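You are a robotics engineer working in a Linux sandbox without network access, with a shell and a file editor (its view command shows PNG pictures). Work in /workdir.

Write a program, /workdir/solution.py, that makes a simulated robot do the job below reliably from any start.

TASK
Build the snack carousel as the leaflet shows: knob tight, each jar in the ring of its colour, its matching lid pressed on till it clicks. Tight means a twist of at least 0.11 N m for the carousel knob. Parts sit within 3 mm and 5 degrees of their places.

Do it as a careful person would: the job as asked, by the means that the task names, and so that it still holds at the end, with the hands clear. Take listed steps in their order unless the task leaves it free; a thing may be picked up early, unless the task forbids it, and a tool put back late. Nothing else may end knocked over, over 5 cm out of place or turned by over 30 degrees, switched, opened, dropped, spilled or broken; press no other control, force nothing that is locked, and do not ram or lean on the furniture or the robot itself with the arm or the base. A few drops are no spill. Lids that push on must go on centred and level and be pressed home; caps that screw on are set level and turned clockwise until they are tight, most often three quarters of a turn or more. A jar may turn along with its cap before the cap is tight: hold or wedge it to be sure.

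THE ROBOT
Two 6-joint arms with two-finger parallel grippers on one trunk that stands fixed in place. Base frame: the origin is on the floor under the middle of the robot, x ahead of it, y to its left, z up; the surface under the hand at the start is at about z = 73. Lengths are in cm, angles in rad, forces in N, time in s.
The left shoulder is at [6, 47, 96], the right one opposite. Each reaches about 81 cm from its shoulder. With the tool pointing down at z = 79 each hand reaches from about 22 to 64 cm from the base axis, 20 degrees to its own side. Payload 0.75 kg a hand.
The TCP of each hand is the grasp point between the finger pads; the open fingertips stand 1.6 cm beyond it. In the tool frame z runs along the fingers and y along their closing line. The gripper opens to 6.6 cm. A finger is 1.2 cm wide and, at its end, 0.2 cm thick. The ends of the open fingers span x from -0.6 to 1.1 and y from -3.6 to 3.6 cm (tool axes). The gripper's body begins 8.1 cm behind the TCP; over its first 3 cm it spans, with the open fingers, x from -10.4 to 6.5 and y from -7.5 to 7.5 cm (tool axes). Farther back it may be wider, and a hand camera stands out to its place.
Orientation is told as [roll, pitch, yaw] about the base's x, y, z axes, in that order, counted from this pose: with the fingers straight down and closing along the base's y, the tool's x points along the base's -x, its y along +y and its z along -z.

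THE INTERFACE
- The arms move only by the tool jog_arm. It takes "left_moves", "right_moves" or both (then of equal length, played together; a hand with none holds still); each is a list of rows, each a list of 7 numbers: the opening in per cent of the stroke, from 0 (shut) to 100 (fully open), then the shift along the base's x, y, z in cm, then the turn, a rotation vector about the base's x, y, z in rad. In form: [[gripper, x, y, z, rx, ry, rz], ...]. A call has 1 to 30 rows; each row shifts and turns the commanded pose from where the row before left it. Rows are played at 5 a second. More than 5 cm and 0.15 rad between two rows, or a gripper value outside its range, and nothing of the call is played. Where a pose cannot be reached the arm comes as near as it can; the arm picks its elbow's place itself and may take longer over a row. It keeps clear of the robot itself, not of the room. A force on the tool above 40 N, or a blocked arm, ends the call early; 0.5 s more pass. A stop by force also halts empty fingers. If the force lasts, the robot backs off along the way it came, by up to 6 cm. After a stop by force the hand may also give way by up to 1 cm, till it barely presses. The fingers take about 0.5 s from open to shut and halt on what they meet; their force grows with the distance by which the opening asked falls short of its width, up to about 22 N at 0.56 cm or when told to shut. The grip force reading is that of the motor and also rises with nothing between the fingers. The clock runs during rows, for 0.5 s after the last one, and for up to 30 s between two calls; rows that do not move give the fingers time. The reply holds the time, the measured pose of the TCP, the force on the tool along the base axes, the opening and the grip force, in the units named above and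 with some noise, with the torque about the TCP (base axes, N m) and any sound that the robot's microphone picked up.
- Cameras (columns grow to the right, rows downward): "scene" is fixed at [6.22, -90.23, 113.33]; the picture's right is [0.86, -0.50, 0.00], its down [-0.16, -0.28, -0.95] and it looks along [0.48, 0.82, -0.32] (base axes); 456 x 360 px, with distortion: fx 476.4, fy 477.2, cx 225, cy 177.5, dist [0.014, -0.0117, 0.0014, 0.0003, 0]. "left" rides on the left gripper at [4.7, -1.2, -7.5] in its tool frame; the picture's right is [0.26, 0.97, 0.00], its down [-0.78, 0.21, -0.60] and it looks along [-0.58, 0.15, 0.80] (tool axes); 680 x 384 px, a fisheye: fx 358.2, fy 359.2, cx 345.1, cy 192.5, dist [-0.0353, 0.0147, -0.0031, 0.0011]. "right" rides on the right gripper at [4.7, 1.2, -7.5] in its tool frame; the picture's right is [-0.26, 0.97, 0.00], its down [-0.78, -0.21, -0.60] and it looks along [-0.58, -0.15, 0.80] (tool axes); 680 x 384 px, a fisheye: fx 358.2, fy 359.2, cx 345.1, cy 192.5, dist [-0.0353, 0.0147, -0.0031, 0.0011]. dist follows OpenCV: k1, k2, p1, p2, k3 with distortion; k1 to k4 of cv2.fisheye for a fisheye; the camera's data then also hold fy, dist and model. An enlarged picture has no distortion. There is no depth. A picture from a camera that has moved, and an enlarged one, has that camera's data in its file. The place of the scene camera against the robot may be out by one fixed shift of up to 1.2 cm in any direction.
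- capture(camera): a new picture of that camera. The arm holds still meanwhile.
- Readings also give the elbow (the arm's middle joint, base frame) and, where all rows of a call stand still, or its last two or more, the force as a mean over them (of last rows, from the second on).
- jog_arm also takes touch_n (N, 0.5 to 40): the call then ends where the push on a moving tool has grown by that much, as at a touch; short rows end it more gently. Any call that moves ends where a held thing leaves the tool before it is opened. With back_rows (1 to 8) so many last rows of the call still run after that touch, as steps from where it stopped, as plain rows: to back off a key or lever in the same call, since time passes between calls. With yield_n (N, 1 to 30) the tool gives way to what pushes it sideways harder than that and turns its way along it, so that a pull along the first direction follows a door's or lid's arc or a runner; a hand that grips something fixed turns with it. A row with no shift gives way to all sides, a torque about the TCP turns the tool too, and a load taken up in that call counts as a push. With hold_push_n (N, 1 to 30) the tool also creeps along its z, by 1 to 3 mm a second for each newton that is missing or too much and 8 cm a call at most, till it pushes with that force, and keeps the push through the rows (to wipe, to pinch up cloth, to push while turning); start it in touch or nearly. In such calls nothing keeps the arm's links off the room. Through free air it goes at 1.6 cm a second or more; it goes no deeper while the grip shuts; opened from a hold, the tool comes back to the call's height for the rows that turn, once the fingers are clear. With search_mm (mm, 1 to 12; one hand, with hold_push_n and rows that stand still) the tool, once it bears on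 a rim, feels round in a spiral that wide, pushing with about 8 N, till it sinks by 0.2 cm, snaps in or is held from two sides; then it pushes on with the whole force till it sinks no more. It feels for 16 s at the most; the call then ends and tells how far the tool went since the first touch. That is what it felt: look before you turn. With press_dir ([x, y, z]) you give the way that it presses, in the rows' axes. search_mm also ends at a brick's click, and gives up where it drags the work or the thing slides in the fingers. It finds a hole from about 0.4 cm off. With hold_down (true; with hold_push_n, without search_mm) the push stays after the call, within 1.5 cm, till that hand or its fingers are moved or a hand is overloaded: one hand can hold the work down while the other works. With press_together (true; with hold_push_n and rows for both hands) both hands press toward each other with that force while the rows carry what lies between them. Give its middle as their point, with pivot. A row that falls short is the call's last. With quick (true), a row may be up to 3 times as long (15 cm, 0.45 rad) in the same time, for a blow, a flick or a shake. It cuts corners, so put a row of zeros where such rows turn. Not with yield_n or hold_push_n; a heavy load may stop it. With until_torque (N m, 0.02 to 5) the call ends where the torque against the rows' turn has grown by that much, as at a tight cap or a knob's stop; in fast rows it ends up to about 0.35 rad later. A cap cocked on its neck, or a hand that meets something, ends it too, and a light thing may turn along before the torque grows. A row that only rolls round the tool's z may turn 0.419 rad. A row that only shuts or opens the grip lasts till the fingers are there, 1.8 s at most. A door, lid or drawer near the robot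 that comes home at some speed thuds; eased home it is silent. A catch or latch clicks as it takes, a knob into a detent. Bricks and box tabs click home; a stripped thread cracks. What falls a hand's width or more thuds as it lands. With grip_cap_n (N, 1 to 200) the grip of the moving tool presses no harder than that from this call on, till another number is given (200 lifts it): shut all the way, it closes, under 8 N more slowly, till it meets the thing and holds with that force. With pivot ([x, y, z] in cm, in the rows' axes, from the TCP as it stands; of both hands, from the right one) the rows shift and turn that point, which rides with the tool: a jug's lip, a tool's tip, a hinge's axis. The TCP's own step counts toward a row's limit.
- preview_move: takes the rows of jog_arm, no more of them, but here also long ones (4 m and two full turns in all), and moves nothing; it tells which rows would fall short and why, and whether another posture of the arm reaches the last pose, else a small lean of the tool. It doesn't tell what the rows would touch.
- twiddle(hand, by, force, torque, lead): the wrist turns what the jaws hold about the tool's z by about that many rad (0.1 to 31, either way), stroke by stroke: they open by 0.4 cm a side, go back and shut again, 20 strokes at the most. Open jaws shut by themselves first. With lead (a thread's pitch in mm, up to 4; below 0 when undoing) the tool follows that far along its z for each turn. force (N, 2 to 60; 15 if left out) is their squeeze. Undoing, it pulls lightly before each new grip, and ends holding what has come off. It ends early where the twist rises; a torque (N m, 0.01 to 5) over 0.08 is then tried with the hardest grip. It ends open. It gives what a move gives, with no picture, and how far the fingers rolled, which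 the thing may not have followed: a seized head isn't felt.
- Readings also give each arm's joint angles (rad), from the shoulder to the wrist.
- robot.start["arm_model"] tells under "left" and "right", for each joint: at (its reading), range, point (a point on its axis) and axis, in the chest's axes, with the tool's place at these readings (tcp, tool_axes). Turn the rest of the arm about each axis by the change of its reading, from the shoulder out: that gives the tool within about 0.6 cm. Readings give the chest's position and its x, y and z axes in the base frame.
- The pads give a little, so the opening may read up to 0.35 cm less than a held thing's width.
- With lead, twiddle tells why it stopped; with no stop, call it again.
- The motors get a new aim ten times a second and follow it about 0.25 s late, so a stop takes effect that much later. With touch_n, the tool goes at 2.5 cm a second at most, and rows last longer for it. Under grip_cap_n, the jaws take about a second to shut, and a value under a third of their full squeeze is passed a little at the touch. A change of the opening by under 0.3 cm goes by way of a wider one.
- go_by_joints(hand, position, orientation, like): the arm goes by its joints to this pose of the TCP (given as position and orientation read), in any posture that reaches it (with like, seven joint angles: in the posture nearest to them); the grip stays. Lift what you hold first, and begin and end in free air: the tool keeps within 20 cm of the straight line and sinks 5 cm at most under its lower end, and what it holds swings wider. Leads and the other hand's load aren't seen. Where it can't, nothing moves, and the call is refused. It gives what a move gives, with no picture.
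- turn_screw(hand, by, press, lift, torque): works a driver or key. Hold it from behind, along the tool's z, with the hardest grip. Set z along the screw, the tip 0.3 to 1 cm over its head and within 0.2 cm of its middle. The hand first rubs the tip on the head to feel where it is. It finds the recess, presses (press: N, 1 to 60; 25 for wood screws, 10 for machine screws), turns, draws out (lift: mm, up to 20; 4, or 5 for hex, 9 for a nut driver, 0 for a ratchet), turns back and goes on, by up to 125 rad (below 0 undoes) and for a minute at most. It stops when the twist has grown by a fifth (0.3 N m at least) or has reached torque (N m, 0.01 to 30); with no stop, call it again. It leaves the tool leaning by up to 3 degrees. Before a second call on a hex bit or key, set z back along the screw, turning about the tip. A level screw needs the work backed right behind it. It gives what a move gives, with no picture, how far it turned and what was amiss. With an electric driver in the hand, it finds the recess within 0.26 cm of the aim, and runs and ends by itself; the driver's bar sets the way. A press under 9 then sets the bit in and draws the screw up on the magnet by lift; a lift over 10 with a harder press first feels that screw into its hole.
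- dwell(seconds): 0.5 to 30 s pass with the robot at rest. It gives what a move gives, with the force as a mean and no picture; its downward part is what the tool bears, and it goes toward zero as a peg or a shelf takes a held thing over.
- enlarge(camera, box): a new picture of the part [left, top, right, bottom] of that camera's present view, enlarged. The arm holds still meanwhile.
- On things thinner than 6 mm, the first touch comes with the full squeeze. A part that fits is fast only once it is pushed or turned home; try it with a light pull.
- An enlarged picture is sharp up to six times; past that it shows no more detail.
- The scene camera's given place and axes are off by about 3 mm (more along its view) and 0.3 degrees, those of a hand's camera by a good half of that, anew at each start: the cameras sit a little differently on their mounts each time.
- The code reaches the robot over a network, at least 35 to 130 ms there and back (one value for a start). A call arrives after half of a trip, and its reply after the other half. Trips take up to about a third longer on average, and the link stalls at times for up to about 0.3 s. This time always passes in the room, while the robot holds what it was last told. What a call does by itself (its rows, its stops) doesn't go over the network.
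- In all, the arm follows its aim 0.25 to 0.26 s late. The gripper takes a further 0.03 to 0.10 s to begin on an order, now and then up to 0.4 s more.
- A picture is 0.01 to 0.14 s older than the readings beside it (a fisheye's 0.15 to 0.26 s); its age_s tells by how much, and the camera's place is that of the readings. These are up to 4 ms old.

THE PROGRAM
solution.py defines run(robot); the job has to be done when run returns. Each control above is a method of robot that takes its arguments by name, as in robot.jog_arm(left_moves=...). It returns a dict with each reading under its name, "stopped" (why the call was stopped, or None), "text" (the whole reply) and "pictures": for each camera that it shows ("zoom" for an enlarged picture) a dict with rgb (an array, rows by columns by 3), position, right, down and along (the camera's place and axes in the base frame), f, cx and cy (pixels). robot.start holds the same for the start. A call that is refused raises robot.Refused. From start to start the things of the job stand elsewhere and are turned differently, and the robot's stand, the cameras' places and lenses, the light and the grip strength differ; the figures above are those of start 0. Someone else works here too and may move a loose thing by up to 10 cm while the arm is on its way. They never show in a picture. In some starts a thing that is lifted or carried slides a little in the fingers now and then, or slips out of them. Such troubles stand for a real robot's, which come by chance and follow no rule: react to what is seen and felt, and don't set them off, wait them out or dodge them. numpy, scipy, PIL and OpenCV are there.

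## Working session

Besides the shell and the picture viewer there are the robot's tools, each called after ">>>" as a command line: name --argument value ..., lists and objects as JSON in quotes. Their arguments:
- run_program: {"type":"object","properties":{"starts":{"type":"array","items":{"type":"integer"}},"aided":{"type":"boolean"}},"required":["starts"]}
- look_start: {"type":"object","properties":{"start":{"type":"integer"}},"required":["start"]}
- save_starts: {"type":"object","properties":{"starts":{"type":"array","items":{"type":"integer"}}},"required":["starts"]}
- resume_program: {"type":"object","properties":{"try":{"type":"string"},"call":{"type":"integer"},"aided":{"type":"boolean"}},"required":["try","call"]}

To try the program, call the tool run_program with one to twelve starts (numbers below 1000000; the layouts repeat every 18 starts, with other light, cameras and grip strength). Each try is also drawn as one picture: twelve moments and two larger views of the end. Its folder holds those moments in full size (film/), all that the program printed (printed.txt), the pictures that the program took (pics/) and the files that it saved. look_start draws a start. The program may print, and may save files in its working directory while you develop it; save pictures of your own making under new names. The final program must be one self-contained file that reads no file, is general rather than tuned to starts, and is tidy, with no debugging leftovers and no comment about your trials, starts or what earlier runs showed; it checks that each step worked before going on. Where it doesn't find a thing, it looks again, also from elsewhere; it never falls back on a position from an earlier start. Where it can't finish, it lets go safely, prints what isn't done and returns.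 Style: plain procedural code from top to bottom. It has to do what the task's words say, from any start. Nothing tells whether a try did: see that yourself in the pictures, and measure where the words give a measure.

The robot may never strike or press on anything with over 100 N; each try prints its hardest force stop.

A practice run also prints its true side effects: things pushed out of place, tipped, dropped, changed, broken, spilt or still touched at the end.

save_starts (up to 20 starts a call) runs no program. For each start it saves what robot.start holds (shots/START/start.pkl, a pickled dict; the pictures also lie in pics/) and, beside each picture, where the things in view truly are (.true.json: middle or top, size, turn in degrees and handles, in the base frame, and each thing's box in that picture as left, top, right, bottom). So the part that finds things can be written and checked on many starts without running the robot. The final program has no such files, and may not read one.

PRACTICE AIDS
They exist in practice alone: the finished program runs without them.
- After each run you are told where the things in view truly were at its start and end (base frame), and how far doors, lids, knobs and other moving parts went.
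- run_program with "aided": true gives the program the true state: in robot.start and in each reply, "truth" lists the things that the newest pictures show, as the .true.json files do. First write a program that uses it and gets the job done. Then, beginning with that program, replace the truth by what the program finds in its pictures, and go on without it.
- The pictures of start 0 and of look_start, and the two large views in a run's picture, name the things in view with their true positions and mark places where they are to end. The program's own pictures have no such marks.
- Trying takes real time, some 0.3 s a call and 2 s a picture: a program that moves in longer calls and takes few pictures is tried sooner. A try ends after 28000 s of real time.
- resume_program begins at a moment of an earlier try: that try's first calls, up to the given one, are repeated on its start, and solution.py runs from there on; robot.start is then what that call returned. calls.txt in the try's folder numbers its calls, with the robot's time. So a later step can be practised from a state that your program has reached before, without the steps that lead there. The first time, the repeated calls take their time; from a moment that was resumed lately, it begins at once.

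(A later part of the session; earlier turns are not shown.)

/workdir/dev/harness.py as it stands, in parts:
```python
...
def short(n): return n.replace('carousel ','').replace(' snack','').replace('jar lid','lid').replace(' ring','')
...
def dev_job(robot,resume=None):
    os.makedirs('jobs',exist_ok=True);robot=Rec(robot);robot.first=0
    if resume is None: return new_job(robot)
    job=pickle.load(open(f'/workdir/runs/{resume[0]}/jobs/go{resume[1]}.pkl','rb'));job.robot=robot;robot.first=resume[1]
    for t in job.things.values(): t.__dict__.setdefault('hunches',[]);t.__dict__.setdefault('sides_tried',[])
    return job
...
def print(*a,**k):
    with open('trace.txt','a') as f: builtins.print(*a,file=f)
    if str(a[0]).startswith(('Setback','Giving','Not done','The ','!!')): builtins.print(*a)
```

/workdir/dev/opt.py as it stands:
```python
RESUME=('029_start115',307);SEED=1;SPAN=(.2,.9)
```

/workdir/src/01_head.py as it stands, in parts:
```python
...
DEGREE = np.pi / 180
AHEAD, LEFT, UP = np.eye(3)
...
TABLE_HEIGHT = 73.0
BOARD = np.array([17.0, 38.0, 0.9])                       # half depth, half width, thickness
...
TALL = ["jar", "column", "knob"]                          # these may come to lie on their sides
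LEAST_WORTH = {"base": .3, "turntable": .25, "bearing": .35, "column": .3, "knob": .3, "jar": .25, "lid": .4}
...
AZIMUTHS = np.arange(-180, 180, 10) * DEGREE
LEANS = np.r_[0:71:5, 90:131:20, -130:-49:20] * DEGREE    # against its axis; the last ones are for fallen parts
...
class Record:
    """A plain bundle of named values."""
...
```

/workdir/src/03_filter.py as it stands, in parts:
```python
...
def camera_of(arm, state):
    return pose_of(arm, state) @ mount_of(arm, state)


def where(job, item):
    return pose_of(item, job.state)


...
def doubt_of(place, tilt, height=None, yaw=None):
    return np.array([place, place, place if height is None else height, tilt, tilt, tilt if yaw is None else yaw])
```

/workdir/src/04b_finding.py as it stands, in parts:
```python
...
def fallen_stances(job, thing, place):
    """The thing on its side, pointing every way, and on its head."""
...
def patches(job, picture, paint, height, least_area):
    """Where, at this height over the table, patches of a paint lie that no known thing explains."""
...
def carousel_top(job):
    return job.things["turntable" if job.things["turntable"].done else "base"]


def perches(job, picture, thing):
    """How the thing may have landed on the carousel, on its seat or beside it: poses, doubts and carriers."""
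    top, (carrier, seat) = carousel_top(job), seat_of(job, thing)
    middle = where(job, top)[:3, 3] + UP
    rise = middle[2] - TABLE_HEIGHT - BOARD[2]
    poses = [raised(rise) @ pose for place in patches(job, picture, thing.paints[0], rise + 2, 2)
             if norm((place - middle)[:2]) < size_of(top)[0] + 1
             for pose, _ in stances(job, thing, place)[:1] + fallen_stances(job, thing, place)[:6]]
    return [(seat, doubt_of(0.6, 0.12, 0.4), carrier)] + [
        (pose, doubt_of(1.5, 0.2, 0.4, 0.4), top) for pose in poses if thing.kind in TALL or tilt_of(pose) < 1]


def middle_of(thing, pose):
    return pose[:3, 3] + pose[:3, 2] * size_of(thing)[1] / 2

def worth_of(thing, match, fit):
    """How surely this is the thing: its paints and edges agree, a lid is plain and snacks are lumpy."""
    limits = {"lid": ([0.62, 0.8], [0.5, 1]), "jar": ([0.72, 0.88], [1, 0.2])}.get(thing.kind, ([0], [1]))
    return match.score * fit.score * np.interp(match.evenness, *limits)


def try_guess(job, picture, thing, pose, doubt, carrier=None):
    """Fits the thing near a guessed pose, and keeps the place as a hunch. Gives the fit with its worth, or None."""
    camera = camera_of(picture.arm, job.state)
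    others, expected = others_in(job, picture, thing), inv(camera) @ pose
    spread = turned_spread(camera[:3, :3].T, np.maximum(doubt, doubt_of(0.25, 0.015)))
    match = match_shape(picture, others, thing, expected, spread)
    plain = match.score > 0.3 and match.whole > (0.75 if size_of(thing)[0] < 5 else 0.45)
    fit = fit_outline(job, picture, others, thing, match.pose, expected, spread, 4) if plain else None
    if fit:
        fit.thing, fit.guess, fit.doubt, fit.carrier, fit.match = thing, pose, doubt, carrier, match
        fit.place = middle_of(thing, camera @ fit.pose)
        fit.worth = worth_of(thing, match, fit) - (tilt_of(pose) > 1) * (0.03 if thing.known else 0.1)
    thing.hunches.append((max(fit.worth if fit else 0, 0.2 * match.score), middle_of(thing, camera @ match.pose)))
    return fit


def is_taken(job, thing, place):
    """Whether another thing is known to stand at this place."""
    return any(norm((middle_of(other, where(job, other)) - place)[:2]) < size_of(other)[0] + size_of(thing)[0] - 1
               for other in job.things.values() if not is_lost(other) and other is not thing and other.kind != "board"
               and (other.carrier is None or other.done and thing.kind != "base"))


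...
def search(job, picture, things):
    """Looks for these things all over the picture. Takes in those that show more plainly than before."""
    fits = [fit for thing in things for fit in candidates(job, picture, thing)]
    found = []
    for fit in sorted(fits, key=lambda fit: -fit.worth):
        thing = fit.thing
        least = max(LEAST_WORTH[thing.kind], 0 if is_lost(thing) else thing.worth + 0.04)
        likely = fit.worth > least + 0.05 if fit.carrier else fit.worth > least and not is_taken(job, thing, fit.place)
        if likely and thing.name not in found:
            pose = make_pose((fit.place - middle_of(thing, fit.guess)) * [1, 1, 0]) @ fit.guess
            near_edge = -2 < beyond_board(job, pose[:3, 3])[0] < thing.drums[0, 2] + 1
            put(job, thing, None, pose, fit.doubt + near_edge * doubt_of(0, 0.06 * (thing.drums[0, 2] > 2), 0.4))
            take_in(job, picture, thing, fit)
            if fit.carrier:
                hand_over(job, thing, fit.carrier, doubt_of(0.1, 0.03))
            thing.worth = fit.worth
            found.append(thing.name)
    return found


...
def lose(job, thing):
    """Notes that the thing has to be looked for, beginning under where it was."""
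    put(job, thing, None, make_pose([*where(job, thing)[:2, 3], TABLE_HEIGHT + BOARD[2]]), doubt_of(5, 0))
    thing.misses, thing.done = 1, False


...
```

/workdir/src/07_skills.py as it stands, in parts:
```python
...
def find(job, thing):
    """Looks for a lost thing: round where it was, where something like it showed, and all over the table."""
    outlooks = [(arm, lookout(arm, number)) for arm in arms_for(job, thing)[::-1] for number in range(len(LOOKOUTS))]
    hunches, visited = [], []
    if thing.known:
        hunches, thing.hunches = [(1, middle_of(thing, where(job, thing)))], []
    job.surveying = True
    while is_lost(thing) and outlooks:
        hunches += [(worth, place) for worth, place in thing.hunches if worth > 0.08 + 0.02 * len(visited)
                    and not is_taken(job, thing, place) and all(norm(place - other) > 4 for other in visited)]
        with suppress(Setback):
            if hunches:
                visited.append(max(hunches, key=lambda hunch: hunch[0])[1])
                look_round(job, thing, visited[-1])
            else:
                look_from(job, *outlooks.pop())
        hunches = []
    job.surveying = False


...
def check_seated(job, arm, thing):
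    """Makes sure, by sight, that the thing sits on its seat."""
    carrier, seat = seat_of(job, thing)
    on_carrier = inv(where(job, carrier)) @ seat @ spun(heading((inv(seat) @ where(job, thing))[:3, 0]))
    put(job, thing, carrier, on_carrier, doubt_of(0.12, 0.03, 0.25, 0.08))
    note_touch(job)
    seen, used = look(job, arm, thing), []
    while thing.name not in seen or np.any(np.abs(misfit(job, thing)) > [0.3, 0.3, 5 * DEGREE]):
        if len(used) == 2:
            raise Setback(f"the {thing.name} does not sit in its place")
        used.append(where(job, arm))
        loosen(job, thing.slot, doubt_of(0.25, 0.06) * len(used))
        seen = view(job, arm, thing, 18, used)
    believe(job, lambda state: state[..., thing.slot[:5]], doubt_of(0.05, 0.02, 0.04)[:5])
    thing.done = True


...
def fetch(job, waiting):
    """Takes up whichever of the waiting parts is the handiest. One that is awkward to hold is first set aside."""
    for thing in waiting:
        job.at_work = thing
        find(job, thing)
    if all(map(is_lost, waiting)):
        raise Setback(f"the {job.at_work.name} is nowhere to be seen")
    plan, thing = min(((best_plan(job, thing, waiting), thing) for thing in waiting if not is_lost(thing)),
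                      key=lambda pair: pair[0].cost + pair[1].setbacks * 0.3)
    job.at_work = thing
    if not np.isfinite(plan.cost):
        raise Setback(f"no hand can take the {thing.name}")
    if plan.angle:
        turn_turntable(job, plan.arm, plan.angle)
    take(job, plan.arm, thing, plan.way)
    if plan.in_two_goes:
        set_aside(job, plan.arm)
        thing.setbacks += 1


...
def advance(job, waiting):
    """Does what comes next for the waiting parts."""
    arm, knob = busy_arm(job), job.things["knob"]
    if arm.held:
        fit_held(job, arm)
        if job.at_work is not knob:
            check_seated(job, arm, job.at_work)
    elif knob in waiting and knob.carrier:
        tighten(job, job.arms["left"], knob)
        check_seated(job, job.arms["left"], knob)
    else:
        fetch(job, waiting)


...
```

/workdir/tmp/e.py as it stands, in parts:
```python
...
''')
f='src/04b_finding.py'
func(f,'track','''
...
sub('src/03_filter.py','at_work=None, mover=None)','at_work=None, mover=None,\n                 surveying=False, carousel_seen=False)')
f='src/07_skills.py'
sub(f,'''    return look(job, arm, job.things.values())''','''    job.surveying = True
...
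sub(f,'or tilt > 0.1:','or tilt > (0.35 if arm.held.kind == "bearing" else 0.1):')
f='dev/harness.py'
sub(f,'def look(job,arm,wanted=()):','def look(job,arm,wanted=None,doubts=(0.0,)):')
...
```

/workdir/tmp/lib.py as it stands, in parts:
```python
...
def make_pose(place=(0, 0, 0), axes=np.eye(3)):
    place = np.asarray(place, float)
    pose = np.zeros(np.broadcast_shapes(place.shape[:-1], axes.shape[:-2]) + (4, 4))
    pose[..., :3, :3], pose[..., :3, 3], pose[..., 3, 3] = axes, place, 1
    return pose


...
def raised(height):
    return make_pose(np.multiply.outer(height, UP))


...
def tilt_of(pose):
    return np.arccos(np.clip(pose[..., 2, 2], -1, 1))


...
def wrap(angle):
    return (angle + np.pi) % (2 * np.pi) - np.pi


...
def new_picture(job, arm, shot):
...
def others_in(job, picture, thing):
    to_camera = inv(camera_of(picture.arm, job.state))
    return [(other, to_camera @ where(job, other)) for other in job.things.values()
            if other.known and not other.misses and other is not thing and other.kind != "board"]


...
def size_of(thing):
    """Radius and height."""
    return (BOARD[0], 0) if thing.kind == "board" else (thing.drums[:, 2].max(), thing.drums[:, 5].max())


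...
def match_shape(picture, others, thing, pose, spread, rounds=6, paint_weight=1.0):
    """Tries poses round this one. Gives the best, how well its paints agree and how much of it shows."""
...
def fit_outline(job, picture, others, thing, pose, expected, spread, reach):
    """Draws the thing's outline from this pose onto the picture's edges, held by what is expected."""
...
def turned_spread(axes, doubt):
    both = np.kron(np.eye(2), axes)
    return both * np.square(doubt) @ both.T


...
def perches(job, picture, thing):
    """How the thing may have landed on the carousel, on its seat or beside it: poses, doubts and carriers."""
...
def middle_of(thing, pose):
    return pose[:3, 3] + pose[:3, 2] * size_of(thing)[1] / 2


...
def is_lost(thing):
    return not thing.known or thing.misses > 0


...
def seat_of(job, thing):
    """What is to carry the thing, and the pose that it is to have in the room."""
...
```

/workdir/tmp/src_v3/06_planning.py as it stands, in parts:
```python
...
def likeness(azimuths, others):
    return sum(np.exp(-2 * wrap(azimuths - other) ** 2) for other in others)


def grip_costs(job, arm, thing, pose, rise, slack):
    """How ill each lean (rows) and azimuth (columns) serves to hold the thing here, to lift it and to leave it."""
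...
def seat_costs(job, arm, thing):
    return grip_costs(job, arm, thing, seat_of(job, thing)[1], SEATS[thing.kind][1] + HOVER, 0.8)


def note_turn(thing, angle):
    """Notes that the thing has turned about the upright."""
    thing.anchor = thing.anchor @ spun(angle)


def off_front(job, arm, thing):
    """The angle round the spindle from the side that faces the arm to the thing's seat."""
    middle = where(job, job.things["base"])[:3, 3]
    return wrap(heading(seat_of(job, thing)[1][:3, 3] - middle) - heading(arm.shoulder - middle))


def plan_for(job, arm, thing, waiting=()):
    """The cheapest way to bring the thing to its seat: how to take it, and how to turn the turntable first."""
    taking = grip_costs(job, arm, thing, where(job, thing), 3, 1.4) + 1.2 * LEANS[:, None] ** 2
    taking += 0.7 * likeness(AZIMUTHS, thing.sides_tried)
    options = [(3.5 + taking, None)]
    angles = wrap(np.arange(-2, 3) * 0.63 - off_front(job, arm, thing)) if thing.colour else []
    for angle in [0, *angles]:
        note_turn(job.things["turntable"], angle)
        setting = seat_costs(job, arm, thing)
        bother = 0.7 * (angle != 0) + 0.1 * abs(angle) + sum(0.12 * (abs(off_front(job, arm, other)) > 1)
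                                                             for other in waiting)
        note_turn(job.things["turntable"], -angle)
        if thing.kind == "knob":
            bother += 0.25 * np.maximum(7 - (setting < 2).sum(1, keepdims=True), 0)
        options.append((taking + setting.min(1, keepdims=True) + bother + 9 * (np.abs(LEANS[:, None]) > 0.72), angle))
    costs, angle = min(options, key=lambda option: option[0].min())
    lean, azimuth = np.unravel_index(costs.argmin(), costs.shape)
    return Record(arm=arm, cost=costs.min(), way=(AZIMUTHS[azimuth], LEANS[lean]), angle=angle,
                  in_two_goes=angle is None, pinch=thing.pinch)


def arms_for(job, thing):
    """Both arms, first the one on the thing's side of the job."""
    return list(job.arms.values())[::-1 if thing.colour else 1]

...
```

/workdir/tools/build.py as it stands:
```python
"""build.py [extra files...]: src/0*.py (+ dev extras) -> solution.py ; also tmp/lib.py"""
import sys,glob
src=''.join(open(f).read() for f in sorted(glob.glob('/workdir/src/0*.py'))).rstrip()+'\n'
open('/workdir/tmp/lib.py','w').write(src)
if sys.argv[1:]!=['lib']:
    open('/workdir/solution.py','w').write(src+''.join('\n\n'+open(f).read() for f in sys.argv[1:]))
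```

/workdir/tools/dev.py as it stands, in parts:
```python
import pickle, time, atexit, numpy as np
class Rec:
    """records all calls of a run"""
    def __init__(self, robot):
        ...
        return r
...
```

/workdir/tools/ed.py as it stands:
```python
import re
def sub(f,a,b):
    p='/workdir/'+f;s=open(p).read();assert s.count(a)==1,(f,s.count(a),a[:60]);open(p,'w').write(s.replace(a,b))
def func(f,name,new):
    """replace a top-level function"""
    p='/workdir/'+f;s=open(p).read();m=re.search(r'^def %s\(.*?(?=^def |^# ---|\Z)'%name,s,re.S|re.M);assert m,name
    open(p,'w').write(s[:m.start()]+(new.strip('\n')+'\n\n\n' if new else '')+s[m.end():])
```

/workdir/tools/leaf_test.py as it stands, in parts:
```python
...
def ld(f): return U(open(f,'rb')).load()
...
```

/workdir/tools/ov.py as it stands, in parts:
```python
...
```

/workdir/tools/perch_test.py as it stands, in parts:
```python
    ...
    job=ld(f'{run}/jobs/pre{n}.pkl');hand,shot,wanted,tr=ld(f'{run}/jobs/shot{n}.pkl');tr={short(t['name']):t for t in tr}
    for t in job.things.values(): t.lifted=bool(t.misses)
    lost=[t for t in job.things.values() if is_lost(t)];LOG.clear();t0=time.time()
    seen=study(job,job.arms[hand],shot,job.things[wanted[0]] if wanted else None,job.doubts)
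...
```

View /workdir/tmp/a.png

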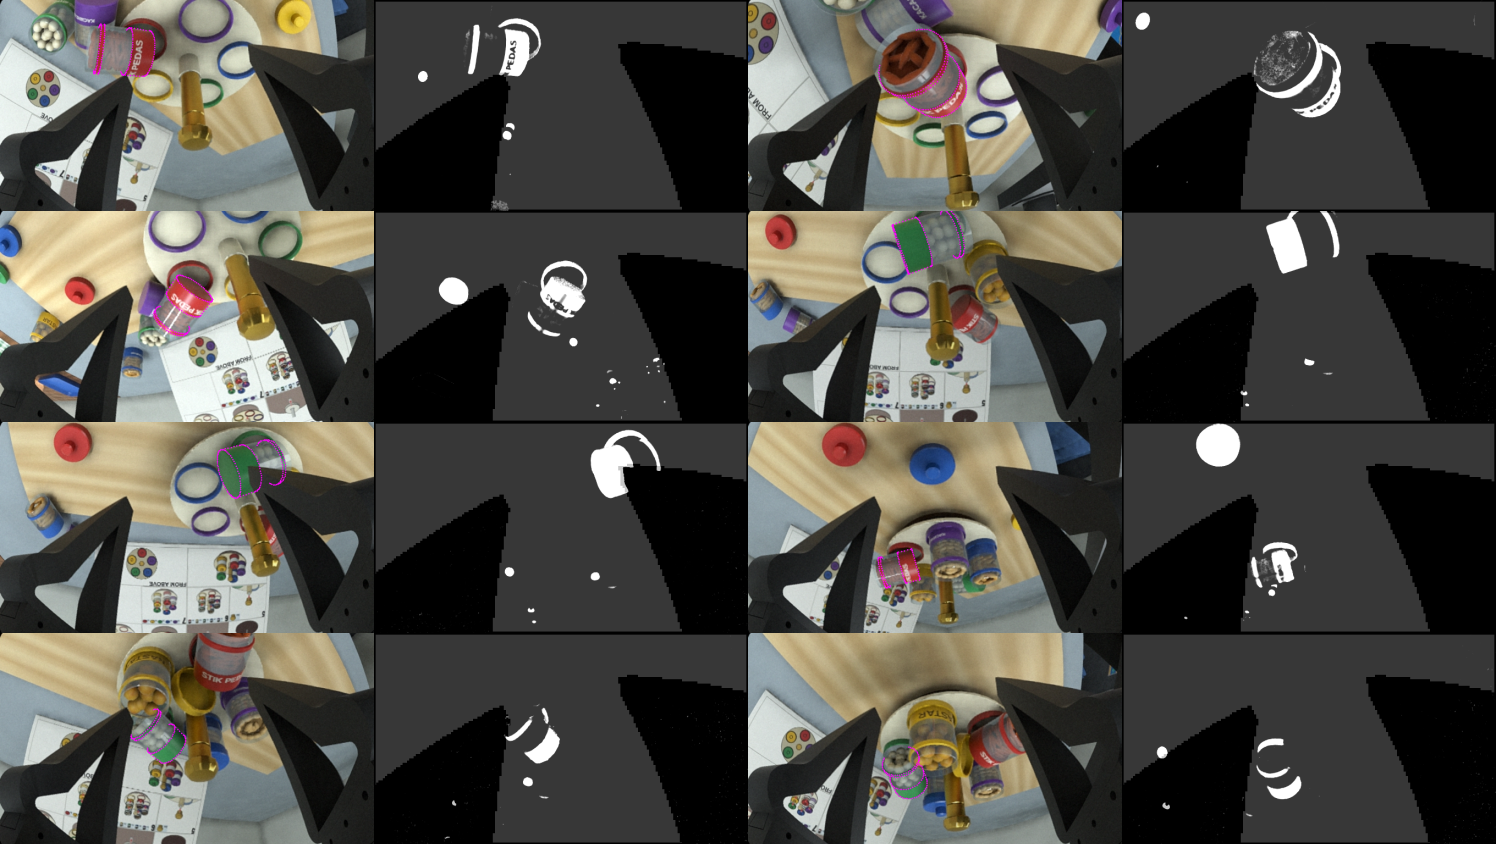

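```bash
cd /workdir/tools && sed '/^tot={}/,$d' perch_dbg.py > perch_dbg3.py && cat >> perch_dbg3.py <<'E'
def tg(job,picture,thing,pose,doubt,rounds,twice):
    camera = camera_of(picture.arm, job.state)
    others, expected = others_in(job, picture, thing), inv(camera) @ pose
    spread = turned_spread(camera[:3, :3].T, doubt)
    match = match_shape(picture, others, thing, expected, spread,rounds)
    if twice: match = match_shape(picture, others, thing, match.pose, spread/4,rounds)
    fit = fit_outline(job, picture, others, thing, match.pose, expected, spread, 4) if match.score>.3 and match.whole>.4 else None
    if fit: fit.place = middle_of(thing, camera @ fit.pose);fit.worth=match.score*fit.score;fit.m=match.score
    return fit
for n in sys.argv[2:]:
    job=ld(f'{run}/jobs/at{n}.pkl');hand,shot,wanted,tr=ld(f'{run}/jobs/shot{n}.pkl');tr={short(t['name']):t for t in tr};pic=new_picture(job,job.arms[hand],shot)
    for t in job.things.values():
        if not(is_lost(t) and t.kind=='jar' and t.name in tr): continue
        out=[]
        for rounds,twice in ((6,0),(10,0),(6,1)):
            G=perches(job,pic,t);F=[f for f in (tg(job,pic,t,*g[:2],rounds,twice) for g in G) if f];cam=camera_of(pic.arm,job.state)
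            ok=lambda f: norm(f.place-tr[t.name]['centre'])<1.2 and abs(tilt_of(cam@f.pose)/DEGREE-tr[t.name]['tilt'])<8
            g,b=max([(f.worth,f.m) for f in F if ok(f)]+[(0,0)]),max([(f.worth,f.m) for f in F if not ok(f)]+[(0,0)]);out.append('%.2f/%.2f bad %.2f/%.2f'%(*g,*b))
        print(n,t.name[:3],tr[t.name]['centre'][2],*out,sep=' | ')
E
OMP_NUM_THREADS=1 python3 perch_dbg3.py 036 324 342 344 346 348 350 352 490 492 494 496 729 731 797 799 803
```

```text
324 | gre | 77.4 | 0.00/0.00 bad 0.27/0.67 | 0.00/0.00 bad 0.26/0.67 | 0.00/0.00 bad 0.25/0.62
342 | red | 80.8 | 0.49/0.86 bad 0.26/0.68 | 0.50/0.88 bad 0.27/0.70 | 0.49/0.87 bad 0.28/0.74
344 | red | 80.8 | 0.54/0.87 bad 0.27/0.70 | 0.55/0.88 bad 0.29/0.73 | 0.53/0.84 bad 0.27/0.69
346 | red | 80.8 | 0.00/0.00 bad 0.21/0.54 | 0.00/0.00 bad 0.27/0.84 | 0.26/0.65 bad 0.32/0.56
348 | red | 80.8 | 0.49/0.77 bad 0.27/0.76 | 0.49/0.77 bad 0.26/0.80 | 0.50/0.79 bad 0.33/0.85
350 | red | 80.8 | 0.51/0.83 bad 0.34/0.73 | 0.53/0.87 bad 0.25/0.70 | 0.53/0.87 bad 0.36/0.76
352 | red | 80.8 | 0.00/0.00 bad 0.43/0.68 | 0.00/0.00 bad 0.38/0.66 | 0.26/0.50 bad 0.36/0.52
490 | red | 80.5 | 0.54/0.75 bad 0.23/0.66 | 0.55/0.77 bad 0.24/0.68 | 0.54/0.75 bad 0.38/0.74
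490 | gre | 80.4 | 0.53/0.92 bad 0.30/0.81 | 0.50/0.94 bad 0.30/0.82 | 0.54/0.94 bad 0.30/0.83
492 | red | 80.5 | 0.00/0.00 bad 0.00/0.00 | 0.00/0.00 bad 0.00/0.00 | 0.00/0.00 bad 0.00/0.00
492 | gre | 80.4 | 0.36/0.90 bad 0.36/0.85 | 0.33/0.90 bad 0.21/0.91 | 0.33/0.91 bad 0.35/0.86
492 | pur | 75.7 | 0.00/0.00 bad 0.24/0.60 | 0.00/0.00 bad 0.28/0.66 | 0.00/0.00 bad 0.23/0.51
494 | red | 80.5 | 0.42/0.73 bad 0.41/0.79 | 0.46/0.80 bad 0.41/0.81 | 0.43/0.75 bad 0.39/0.76
494 | gre | 80.4 | 0.00/0.00 bad 0.24/0.79 | 0.00/0.00 bad 0.25/0.79 | 0.00/0.00 bad 0.56/0.83
494 | pur | 75.7 | 0.00/0.00 bad 0.24/0.62 | 0.00/0.00 bad 0.26/0.64 | 0.00/0.00 bad 0.34/0.76
496 | red | 80.5 | 0.00/0.00 bad 0.00/0.00 | 0.00/0.00 bad 0.00/0.00 | 0.00/0.00 bad 0.00/0.00
496 | gre | 80.4 | 0.58/0.86 bad 0.21/0.72 | 0.60/0.89 bad 0.21/0.85 | 0.62/0.92 bad 0.19/0.67
729 | red | 80.8 | 0.47/0.84 bad 0.29/0.70 | 0.47/0.84 bad 0.36/0.79 | 0.47/0.84 bad 0.27/0.63
729 | gre | 80.2 | 0.36/0.57 bad 0.38/0.82 | 0.41/0.58 bad 0.39/0.82 | 0.00/0.00 bad 0.50/0.72
731 | red | 80.8 | 0.53/0.86 bad 0.45/0.67 | 0.53/0.87 bad 0.46/0.69 | 0.50/0.82 bad 0.49/0.78
731 | gre | 80.2 | 0.00/0.00 bad 0.10/0.52 | 0.00/0.00 bad 0.11/0.52 | 0.00/0.00 bad 0.09/0.45
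797 | red | 80.5 | 0.44/0.70 bad 0.18/0.69 | 0.46/0.73 bad 0.19/0.67 | 0.49/0.77 bad 0.21/0.52
797 | gre | 80.5 | 0.50/0.89 bad 0.35/0.64 | 0.50/0.88 bad 0.37/0.69 | 0.51/0.88 bad 0.48/0.88
799 | red | 80.5 | 0.00/0.00 bad 0.26/0.71 | 0.30/0.75 bad 0.23/0.65 | 0.35/0.73 bad 0.17/0.51
799 | gre | 80.5 | 0.00/0.00 bad 0.38/0.74 | 0.00/0.00 bad 0.40/0.83 | 0.00/0.00 bad 0.37/0.81
803 | red | 80.5 | 0.45/0.74 bad 0.26/0.64 | 0.46/0.75 bad 0.26/0.69 | 0.50/0.81 bad 0.40/0.66
803 | gre | 80.5 | 0.00/0.00 bad 0.47/0.74 | 0.00/0.00 bad 0.49/0.74 | 0.00/0.00 bad 0.52/0.81
```

```bash
cd /workdir/tools && python3 - <<'E'
from ed import *
F='src/04b_finding.py'
sub(F,'''    plain = match.score > 0.3 and match.whole > (0.75 if size_of(thing)[0] < 5 else 0.45)
''','''    plain = match.score > (0.6 if carrier else 0.3) and match.whole > (0.45 if carrier or size_of(thing)[0] > 5 else 0.75)
''')
func(F,'try_guess','''
def try_guess(job, picture, thing, pose, doubt, carrier=None):
    """Fits the thing near a guessed pose, and keeps the place as a hunch. Gives the fit with its worth, or None."""
    camera = camera_of(picture.arm, job.state)
    others, expected = others_in(job, picture, thing), inv(camera) @ pose
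    spread = turned_spread(camera[:3, :3].T, np.maximum(doubt, doubt_of(0.25, 0.015)))
    match = match_shape(picture, others, thing, expected, spread)
    plain = match.score > 0.3 and match.whole > (0.45 if carrier or size_of(thing)[0] > 5 else 0.75)
    fit = fit_outline(job, picture, others, thing, match.pose, expected, spread, 4) if plain else None
    if fit:
        fit.thing, fit.guess, fit.doubt, fit.carrier, fit.match = thing, pose, doubt, carrier, match
        fit.place = middle_of(thing, camera @ fit.pose)
        oddness = (tilt_of(pose) > 1) * (0.03 if thing.known else 0.1)
        fit.worth = match.score * fit.score if carrier else worth_of(thing, match, fit) - oddness
    thing.hunches.append((max(fit.worth if fit else 0, 0.2 * match.score), middle_of(thing, camera @ match.pose)))
    return fit
''')
sub(F,'''        least = max(LEAST_WORTH[thing.kind], 0 if is_lost(thing) else thing.worth + 0.04)
        likely = fit.worth > least + 0.05 if fit.carrier else fit.worth > least and not is_taken(job, thing, fit.place)
        if likely and thing.name not in found:
''','''        least = 0.42 if fit.carrier else max(LEAST_WORTH[thing.kind], 0 if is_lost(thing) else thing.worth + 0.04)
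        if fit.worth > least and thing.name not in found and (fit.carrier or not is_taken(job, thing, fit.place)):
''')
S='src/07_skills.py'
sub(S,'''                    and not is_taken(job, thing, place) and all(norm(place - other) > 4 for other in visited)]
''','''                    and (thing.lifted and worth > 0.28 or not is_taken(job, thing, place))
                    and all(norm(place - other) > 4 for other in visited)]
''')
sub(S,'''    """Takes up whichever of the waiting parts is the handiest. One that is awkward to hold is first set aside."""
''','''    """Takes up the handiest waiting part, first any astray on the carousel. One awkward to hold is set aside."""
''')
sub(S,'key=lambda pair: pair[0].cost + pair[1].setbacks * 0.3)','key=lambda pair: pair[0].cost + 0.3 * pair[1].setbacks - 12 * bool(pair[1].carrier))')
sub(S,'elif knob in waiting and knob.carrier:','elif knob in waiting and knob.carrier is job.things["base"]:')
func('src/06_planning.py','plan_for','''
def plan_for(job, arm, thing, waiting=()):
    """The cheapest way to bring the thing to its seat: how to take it, and how to turn the turntable first."""
    turntable, options = job.things["turntable"], []
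    angles = wrap(np.arange(-2, 3) * 0.63 - off_front(job, arm, thing)) if thing.colour else []
    for angle in [0, *(wrap(np.arange(1, 10) * 0.63) if thing.carrier is turntable else angles)]:
        note_turn(turntable, angle)
        if angle == 0 or thing.carrier:
            taking = grip_costs(job, arm, thing, where(job, thing), 3, 1.4) + 1.2 * LEANS[:, None] ** 2
            taking += 0.7 * likeness(AZIMUTHS, thing.sides_tried)
            options.append((taking + 3.5 + 2 * (angle != 0), angle, True))
        setting = seat_costs(job, arm, thing)
        bother = 0.7 * (angle != 0) + 0.1 * abs(angle) + sum(0.12 * (abs(off_front(job, arm, other)) > 1)
                                                             for other in waiting)
        note_turn(turntable, -angle)
        if thing.kind == "knob":
            bother += 0.25 * np.maximum(7 - (setting < 2).sum(1, keepdims=True), 0)
        setting = setting.min(1, keepdims=True) + 9 * (np.abs(LEANS[:, None]) > 0.72)
        options.append((taking + setting + bother, angle, False))
    costs, angle, in_two_goes = min(options, key=lambda option: option[0].min())
    lean, azimuth = np.unravel_index(costs.argmin(), costs.shape)
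    return Record(arm=arm, cost=costs.min(), way=(AZIMUTHS[azimuth], LEANS[lean]), angle=angle,
                  in_two_goes=in_two_goes, pinch=thing.pinch)
''')
sub('dev/harness.py',"t.__dict__.setdefault('sides_tried',[])","t.__dict__.setdefault('sides_tried',[]);t.__dict__.setdefault('lifted',bool(t.sides_tried))")
E
cd ..; echo "RESUME=('029_start115',307);SEED=1;SPAN=(.3,.75)" > dev/opt.py && python3 tools/build.py dev/harness.py dev/opt.py dev/inject2.py; cd tools; OMP_NUM_THREADS=1 python3 dry.py 7;  OMP_NUM_THREADS=1 python3 perch_test.py 036 342 490 797 324
```

```text
The carousel is built.
== 7 cpu 33 t 667 calls 314 pics 107 undone [] be l -130/25>-50 | tu l -70/25>-50 | co l -50/25>-50 | kn l -120/25>0 | grja r 30/10>30 | blja r 10/25>50 | sw-122 | reja r 0/5>50 | puja r 10/10>10 | sw-108 | yeja r -20/10>50 | yeli r 60/5>50 | reli r 60/15>60 | grli r -110/15>40 | sw-108 | sw-36 | blli r -40/5>50 | puli r 170/15>40
342 red jar FOUND [50.76 -8.67 81.12] t74 w0.49 on turntable | true [51.0, -8.9, 80.8] 73 3s
490 red jar FOUND [52.19  7.46 80.63] t77 w0.58 on turntable | true [52.6, 7.2, 80.5] 76 6s
490 green jar FOUND [40.46 -2.39 80.47] t106 w0.53 on turntable | true [40.7, -2.7, 80.4] 105 6s
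797 yellow lid -- best [(0.07, [46.8, -7.0, 84.7])] | true [45.4, -2.2, 80.5] 110 5s
797 red jar FOUND [38.77 -2.54 80.83] t76 w0.44 on turntable | true [39.1, -2.7, 80.5] 77 5s
797 green jar FOUND [54.31 -1.42 80.12] t103 w0.50 on turntable | true [53.9, -2.1, 80.5] 101 5s
324 purple jar FOUND [ 52.81 -12.44  76.7 ] t90 w0.48 on None | true [52.9, -12.7, 76.6] 90 4s
```

>>> resume_program --try "029_start115" --call 307 --aided true

```text
start 115: the program ran to its end; ended at 2458 s after 745 calls; force stops 0; side effects: carousel purple jar was dropped, not set down; carousel blue jar was dropped, not set down; carousel yellow jar was dropped, not set down; carousel green jar was dropped, not set down; picture: runs/037_start115/film.png
truly, at the start (base frame, cm): carousel base middle [47.0, 0.0, 81.0], turned -90.0 degrees; bearing ring middle [26.6, 16.8, 74.3], turned 15.0 degrees; carousel turntable middle [46.7, 34.5, 75.8], turned 97.0 degrees; carousel column middle [28.9, -4.1, 76.9], turned 136.0 degrees; red snack jar middle [61.7, -45.7, 76.5], turned 149.0 degrees; yellow snack jar middle [46.8, -40.8, 76.9], turned 174.0 degrees; green snack jar middle [56.0, -16.5, 77.4], turned -92.0 degrees; blue snack jar middle [68.7, -31.4, 76.5], turned 179.0 degrees; purple snack jar middle [56.0, -33.8, 77.4], turned -64.0 degrees; carousel knob middle [27.5, 37.3, 75.5], turned -93.0 degrees; red jar lid middle [44.8, -25.4, 75.2], turned 127.0 degrees; yellow jar lid middle [30.6, 3.0, 75.2], turned -96.0 degrees; green jar lid middle [30.2, -38.7, 75.1], turned 63.0 degrees; blue jar lid middle [28.5, -29.3, 75.2], turned -161.0 degrees; purple jar lid middle [26.1, -17.0, 75.2], turned -90.0 degrees; carousel board middle [43.5,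 0.0, 73.4], turned -90.0 degrees
truly, at the end (base frame, cm): carousel base middle [47.2, -0.2, 81.0], turned -90.0 degrees; carousel turntable middle [47.2, -0.2, 78.6], turned -5.0 degrees; carousel column middle [47.2, -0.2, 83.6], turned 136.0 degrees; red snack jar middle [46.6, -7.2, 80.9], turned -104.0 degrees; yellow snack jar middle [54.1, -0.6, 81.7], turned 14.0 degrees; green snack jar middle [51.8, 5.1, 80.6], turned -98.0 degrees; blue snack jar middle [43.7, 5.9, 80.5], turned 117.0 degrees; purple snack jar middle [40.5, -1.7, 80.7], turned -154.0 degrees; carousel knob middle [47.2, -0.2, 88.4], turned 26.0 degrees; red jar lid middle [46.5, -7.1, 84.7], turned 147.0 degrees; yellow jar lid middle [23.3, 2.1, 74.3], turned -76.0 degrees; green jar lid middle [41.9, -20.9, 76.7], turned 150.0 degrees; blue jar lid middle [39.4, -23.8, 75.3], turned -168.0 degrees; purple jar lid middle [29.5, -12.7, 75.4], turned 31.0 degrees
jar is not where it should be.
!!  believed [42.11 -2.89 82.43] tilt 37 true ([41.0, -3.8, 81.6], 2)
Setback: the yellow jar is not where it should be.
!!  believed [41.85 -3.07 82.58] tilt 36 true ([41.0, -3.8, 81.6], 2)
Setback: the yellow jar stands otherwise than planned.
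!!  believed [41.9  -2.78 82.28] tilt 37 true ([41.0, -3.8, 81.6], 2)
Setback: the yellow jar is not where it should be.
!!  believed [41.88 -2.76 82.38] tilt 37 true ([41.0, -3.8, 81.6], 2)
Setback: the yellow jar is not where it should be.
!! GAVE UP the yellow jar could not be fitted ([41.1, -3.7, 81.6], 2)
!!  believed [ 51.93 -24.56  76.65] tilt 90 true ([52.1, -24.8, 76.6], 90)
!!  believed [ 53.63 -16.14  77.39] tilt 0 true ([53.8, -16.5, 77.4], 0)
!! dropped purple jar row 14/26 from [49.25 -9.48 85.93] call 565
Setback: the purple jar slipped out of the fingers.
!!  believed [ 51.16 -16.78  76.6 ] tilt 90 true ([51.3, -17.0, 76.6], 90)
!!  believed [32.9  11.05 76.67] tilt 90 true ([33.2, 10.8, 76.6], 90)
!!  believed [ 53.52 -17.02  77.43] tilt 0 true ([53.7, -17.3, 77.4], 0)
!!  believed [ 65.12 -27.47  75.73] tilt 90 true ([65.2, -27.6, 75.7], 90)
!!  believed [ 55.47 -31.66  76.66] tilt 90 true ([55.1, -32.3, 76.6], 90)
!! dropped blue jar row 10/34 from [ 52.56 -28.81  86.13] call 678
Setback: the blue jar slipped out of the fingers.
!!  believed [ 48.31 -20.44  77.36] tilt 180 true ([48.5, -20.7, 77.4], 180)
!!  believed [ 55.47 -31.69  76.65] tilt 90 true ([55.7, -32.0, 76.6], 90)
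!! dropped blue lid row 15/25 from [ 44.04 -10.65  91.08] call 743
Setback: the blue lid slipped out of the fingers.
!!  believed [ 41.06 -20.69  75.25] tilt 0 true ([40.6, -21.1, 75.2], 180)
Setback: the blue lid is not where it should be.
!! dropped green lid row 24/45 from [ 42.06 -17.78  89.07] call 806
Setback: the green lid slipped out of the fingers.
Setback: not found.
!! GAVE UP the green lid could not be fitted ([42.5, -20.8, 76.8], 41)
Setback: not found.
!! GAVE UP the blue lid could not be fitted ([40.2, -23.5, 75.2], 180)
!! dropped red lid row 7/16 from [ 47.3  -14.45  87.72] call 946
Setback: the red lid slipped out of the fingers.
!!  believed [ 47.1  -18.4   75.24] tilt 0 true ([47.3, -18.7, 75.2], 0)
!! dropped purple lid row 20/31 from [37.99 -3.24 90.68] call 989
Setback: the purple lid slipped out of the fingers.
Setback: not found.
!! GAVE UP the purple lid could not be fitted ([29.5, -12.7, 75.4], 146)
Not done: yellow jar, yellow lid, green lid, blue lid, purple lid.
```

```bash
cd /workdir
head -22 runs/037_start115/printed.txt | cut -c1-130; grep -E "take.*yellow jar" runs/037_start115/trace.txt; grep -E "look" runs/037_start115/trace.txt | grep "yellow jar" | head -5 | cut -c1-100
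```

```text
!! dropped purple jar row 11/22 from [ 49.18 -13.89  83.99] call 320
Setback: the purple jar slipped out of the fingers.
!! dropped red jar row 18/26 from [51.42 -9.26 85.65] call 336
Setback: the red jar slipped out of the fingers.
!! dropped blue jar row 12/33 from [ 58.18 -10.91  89.37] call 352
Setback: the blue jar slipped out of the fingers.
!!  believed [ 54.04 -11.16  77.41] tilt 0 true ([54.1, -11.5, 77.4], 0)
!! dropped red jar row 17/24 from [48.69 -6.81 85.74] call 369
Setback: the red jar slipped out of the fingers.
!!  believed [48.96 -6.63 80.89] tilt 1 true ([49.1, -7.0, 80.8], 1)
!! dropped green jar row 10/24 from [44.34 -5.26 93.04] call 415
Setback: the green jar slipped out of the fingers.
!!  believed [46.43 -6.89 81.05] tilt 1 true ([46.6, -7.2, 80.9], 2)
!! dropped green jar row 8/17 from [40.07 -1.29 91.8 ] call 432
Setback: the green jar slipped out of the fingers.
!! dropped yellow jar row 20/30 from [41.5  -2.7  91.43] call 456
Setback: the yellow jar slipped out of the fingers.
!!  believed [41.52 -3.18 81.69] tilt 2 true ([41.7, -3.5, 81.6], 2)
!! dropped yellow jar row 5/12 from [40.97 -1.98 86.39] call 472
Setback: the yellow jar slipped out of the fingers.
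!!  believed [40.53 -3.52 81.94] tilt 31 true ([41.0, -3.8, 81.6], 2)
Setback: the yellow jar is not where it should be.
> take @447 right yellow jar [-10.  10.]
> take @463 right yellow jar [50.  5.]
> take @479 right yellow jar [160.  10.]
> take @489 right yellow jar [40.  5.]
> take @497 right yellow jar [110.   5.]
> take @505 right yellow jar [-140.    5.]
> take @514 right yellow jar [-40.   5.]
  look 461 r bo tu reja grja blja puja co kn | miss ['yellow jar']
```

```bash
cd /workdir && awk '/take @463/,/take @505/' runs/037_start115/trace.txt | cut -c1-100 | grep -v believed; OMP_NUM_THREADS=1 python3 tools/ov.py 037 $(awk '/take @463/,/take @505/' runs/037_start115/trace.txt | grep look | awk '$2>472{print $2}' | head -9) -c 3 -s 0.7
```

```text
> take @463 right yellow jar [50.  5.]
  look 465 r bo tu reja yeja grja blja puja co kn | miss ['yellow lid']
  look 467 r bo tu reja yeja grja puja co kn | miss ['yellow lid']
> advance @470 
> bring_over @470 right 50.0
!! dropped yellow jar row 5/12 from [40.97 -1.98 86.39] call 472
Setback: the yellow jar slipped out of the fingers.
> recover @473
> view_carousel @474 right
  look 477 r bo tu reja grja blja puja co kn yeja | miss ['yellow lid']
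  look 479 r bo tu reja yeja blja puja co kn | miss ['yellow lid']
> advance @479 
> take @479 right yellow jar [160.  10.]
  look 481 r bo tu reja yeja grja kn yeli | miss []
  look 483 r bo tu yeli reja grja co kn | miss []
Setback: the yellow jar is not where it should be.
> recover @483
> view_carousel @483 right
  look 485 r bo tu yeli reja co kn | miss []
  look 487 r bo tu yeli reja grja co kn | miss []
  look 489 r bo tu reli reja yeja grja puja co kn | miss []
> advance @489 
> take @489 right yellow jar [40.  5.]
  look 491 r bo tu reja blja puja co kn | miss []
Setback: the yellow jar is not where it should be.
> recover @491
> view_carousel @491 right
  look 493 r bo tu reja grja co kn | miss []
  look 495 r bo tu reja grja co kn | miss []
  look 497 r bo tu reli reja yeja grja blja puja co kn | miss []
> advance @497 
> take @497 right yellow jar [110.   5.]
  look 499 r bo tu reja yeja grja co kn | miss []
Setback: the yellow jar stands otherwise than planned.
> recover @499
> view_carousel @499 right
  look 501 r bo tu reja grja co kn | miss []
  look 503 r bo tu yeli reja grja co kn | miss []
  look 505 r bo tu reli reja yeja grja blja puja co kn | miss []
> advance @505 
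> take @505 right yellow jar [-140.    5.]
```

View /workdir/tmp/a.png

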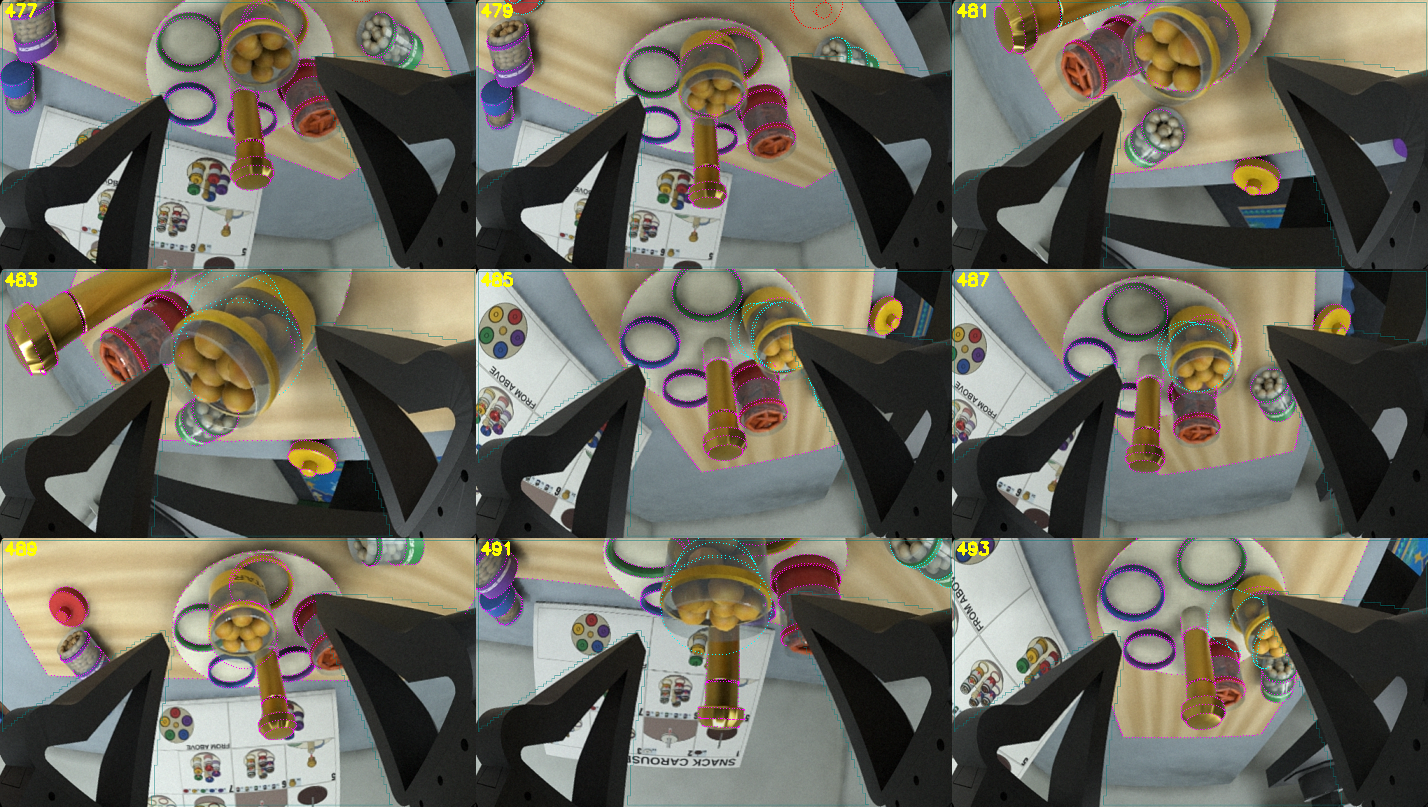

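```bash
cd /workdir/tools && python3 - <<'E'
from ed import *
F='src/04b_finding.py'
sub(F,'''    plain = match.score > 0.3 and match.whole > (0.45 if carrier or size_of(thing)[0] > 5 else 0.75)
    fit = fit_outline(job, picture, others, thing, match.pose, expected, spread, 4) if plain else None
''','''    in_view = match.shown > 0.85 if carrier else match.whole > (0.75 if size_of(thing)[0] < 5 else 0.45)
    plain = in_view and match.score > 0.3
    fit = fit_outline(job, picture, others, thing, match.pose, expected, spread, 4) if plain else None
''')
func(F,'perches','''
def perches(job, picture, thing):
    """How the thing may have landed on the carousel, on its seat or beside it: poses, doubts and carriers."""
    top, (carrier, seat) = carousel_top(job), seat_of(job, thing)
    middle = where(job, top)[:3, 3] + 1.2 * UP
    rise = middle[2] - TABLE_HEIGHT - BOARD[2]
    found = [(seat, doubt_of(0.6, 0.08, 0.4), carrier)]
    for place in patches(job, picture, thing.paints[0], rise + 2, 2):
        if norm((place - middle)[:2]) < size_of(top)[0] + 1:
            found.append((make_pose([*place[:2], middle[2]]), doubt_of(2, 0.06, 0.3), top))
            found += [(raised(rise - 0.3) @ pose, doubt_of(1.5, 0.2, 0.4, 0.4), top)
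                      for pose, _ in fallen_stances(job, thing, place) if thing.kind in TALL]
    return found
''')
sub('src/07_skills.py','''        if len(used) == 2:
            lose(job, thing)''','''        if len(used) == 2 or thing.carrier is job.things["turntable"]:
            lose(job, thing)''')
sub('tools/perch_test.py',"    for t in job.things.values(): t.lifted=bool(t.misses)\n","    if os.environ.get('LOSE'): lose(job,job.things[os.environ['LOSE']]);wanted=[]\n    for t in job.things.values(): t.lifted=bool(t.misses)\n")
E
python3 build.py lib; export OMP_NUM_THREADS=1; LOSE='yellow jar' python3 perch_test.py 037 463 465 477 479 481 483 485 487 489 491 493 495 | grep -v lid; python3 perch_test.py 036 342 344 346 348 350 352 490 492 494 496 731 | grep -v lid
```

```text
463 yellow jar FOUND [41.65 -3.09 81.5 ] t1 w0.52 on turntable | true [41.7, -3.5, 81.6] 2 5s
465 yellow jar -- best [(0.16, [43.3, -2.2, 78.8])] | true [41.7, -3.5, 81.6] 2 3s
477 yellow jar -- best [(0.21, [40.8, -2.9, 80.9])] | true [41.0, -3.8, 81.6] 2 5s
479 yellow jar -- best [(0.3, [40.9, -3.4, 81.5])] | true [41.0, -3.8, 81.6] 2 3s
481 yellow jar FOUND [40.8  -3.54 81.75] t1 w0.51 on turntable | true [41.0, -3.8, 81.6] 2 6s
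483 yellow jar FOUND [40.83 -3.56 81.72] t1 w0.53 on turntable | true [41.0, -3.8, 81.6] 2 6s
485 yellow jar FOUND [40.81 -3.56 81.75] t1 w0.53 on turntable | true [41.0, -3.8, 81.6] 2 5s
487 yellow jar FOUND [40.82 -3.38 81.43] t2 w0.49 on turntable | true [41.0, -3.8, 81.6] 2 4s
489 yellow jar FOUND [40.88 -3.47 81.48] t1 w0.44 on turntable | true [41.0, -3.8, 81.6] 2 3s
491 yellow jar -- best [] | true [41.0, -3.8, 81.6] 2 2s
493 yellow jar -- best [] | true [41.0, -3.8, 81.6] 2 5s
495 yellow jar FOUND [40.77 -3.41 81.49] t2 w0.52 on turntable | true [41.0, -3.8, 81.6] 2 4s
342 red jar FOUND [50.76 -8.67 81.12] t74 w0.47 on turntable | true [51.0, -8.9, 80.8] 73 3s
344 red jar FOUND [50.92 -8.62 80.9 ] t72 w0.53 on turntable | true [51.0, -8.9, 80.8] 73 3s
346 red jar FOUND [50.88 -8.64 80.94] t72 w0.48 on turntable | true [51.0, -8.9, 80.8] 73 3s
348 red jar -- best [(0.2, [50.1, -7.5, 79.6])] | true [51.0, -8.9, 80.8] 73 4s
350 red jar FOUND [50.8  -8.57 81.01] t73 w0.50 on turntable | true [51.0, -8.9, 80.8] 73 4s
352 red jar -- best [] | true [51.0, -8.9, 80.8] 73 3s
490 red jar FOUND [52.31  7.45 80.63] t77 w0.56 on turntable | true [52.6, 7.2, 80.5] 76 6s
490 green jar FOUND [40.6  -2.33 80.41] t105 w0.51 on turntable | true [40.7, -2.7, 80.4] 105 6s
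492 red jar -- best [] | true [52.6, 7.2, 80.5] 76 4s
492 green jar -- best [(0.27, [40.4, -2.5, 80.7])] | true [40.7, -2.7, 80.4] 105 4s
494 red jar -- best [(0.4, [51.3, 4.5, 79.9])] | true [52.6, 7.2, 80.5] 76 6s
494 green jar -- best [(0.19, [40.8, -2.5, 81.3])] | true [40.7, -2.7, 80.4] 105 6s
494 purple jar -- best [] | true [67.2, -26.8, 75.7] 90 6s
496 red jar -- best [] | true [52.6, 7.2, 80.5] 76 6s
496 green jar FOUND [40.71 -2.24 80.29] t105 w0.60 on turntable | true [40.7, -2.7, 80.4] 105 6s
496 purple jar FOUND [ 67.04 -26.3   75.72] t90 w0.44 on None | true [67.2, -26.8, 75.7] 90 6s
731 red jar FOUND [52.29 -6.68 81.02] t76 w0.50 on turntable | true [52.7, -6.8, 80.8] 76 4s
731 green jar -- best [] | true [46.5, 6.8, 80.2] 102 4s
```

```bash
cd /workdir
echo "SEED=None;SPAN=(.2,.7)" > dev/opt.py; echo "STEPS=STEPS[:3];DROPS.update(bearing=0,turntable=2,column=0)" > dev/opt2.py; python3 tools/build.py dev/harness.py dev/opt.py dev/inject2.py dev/opt2.py
```

```text
(no output)
```

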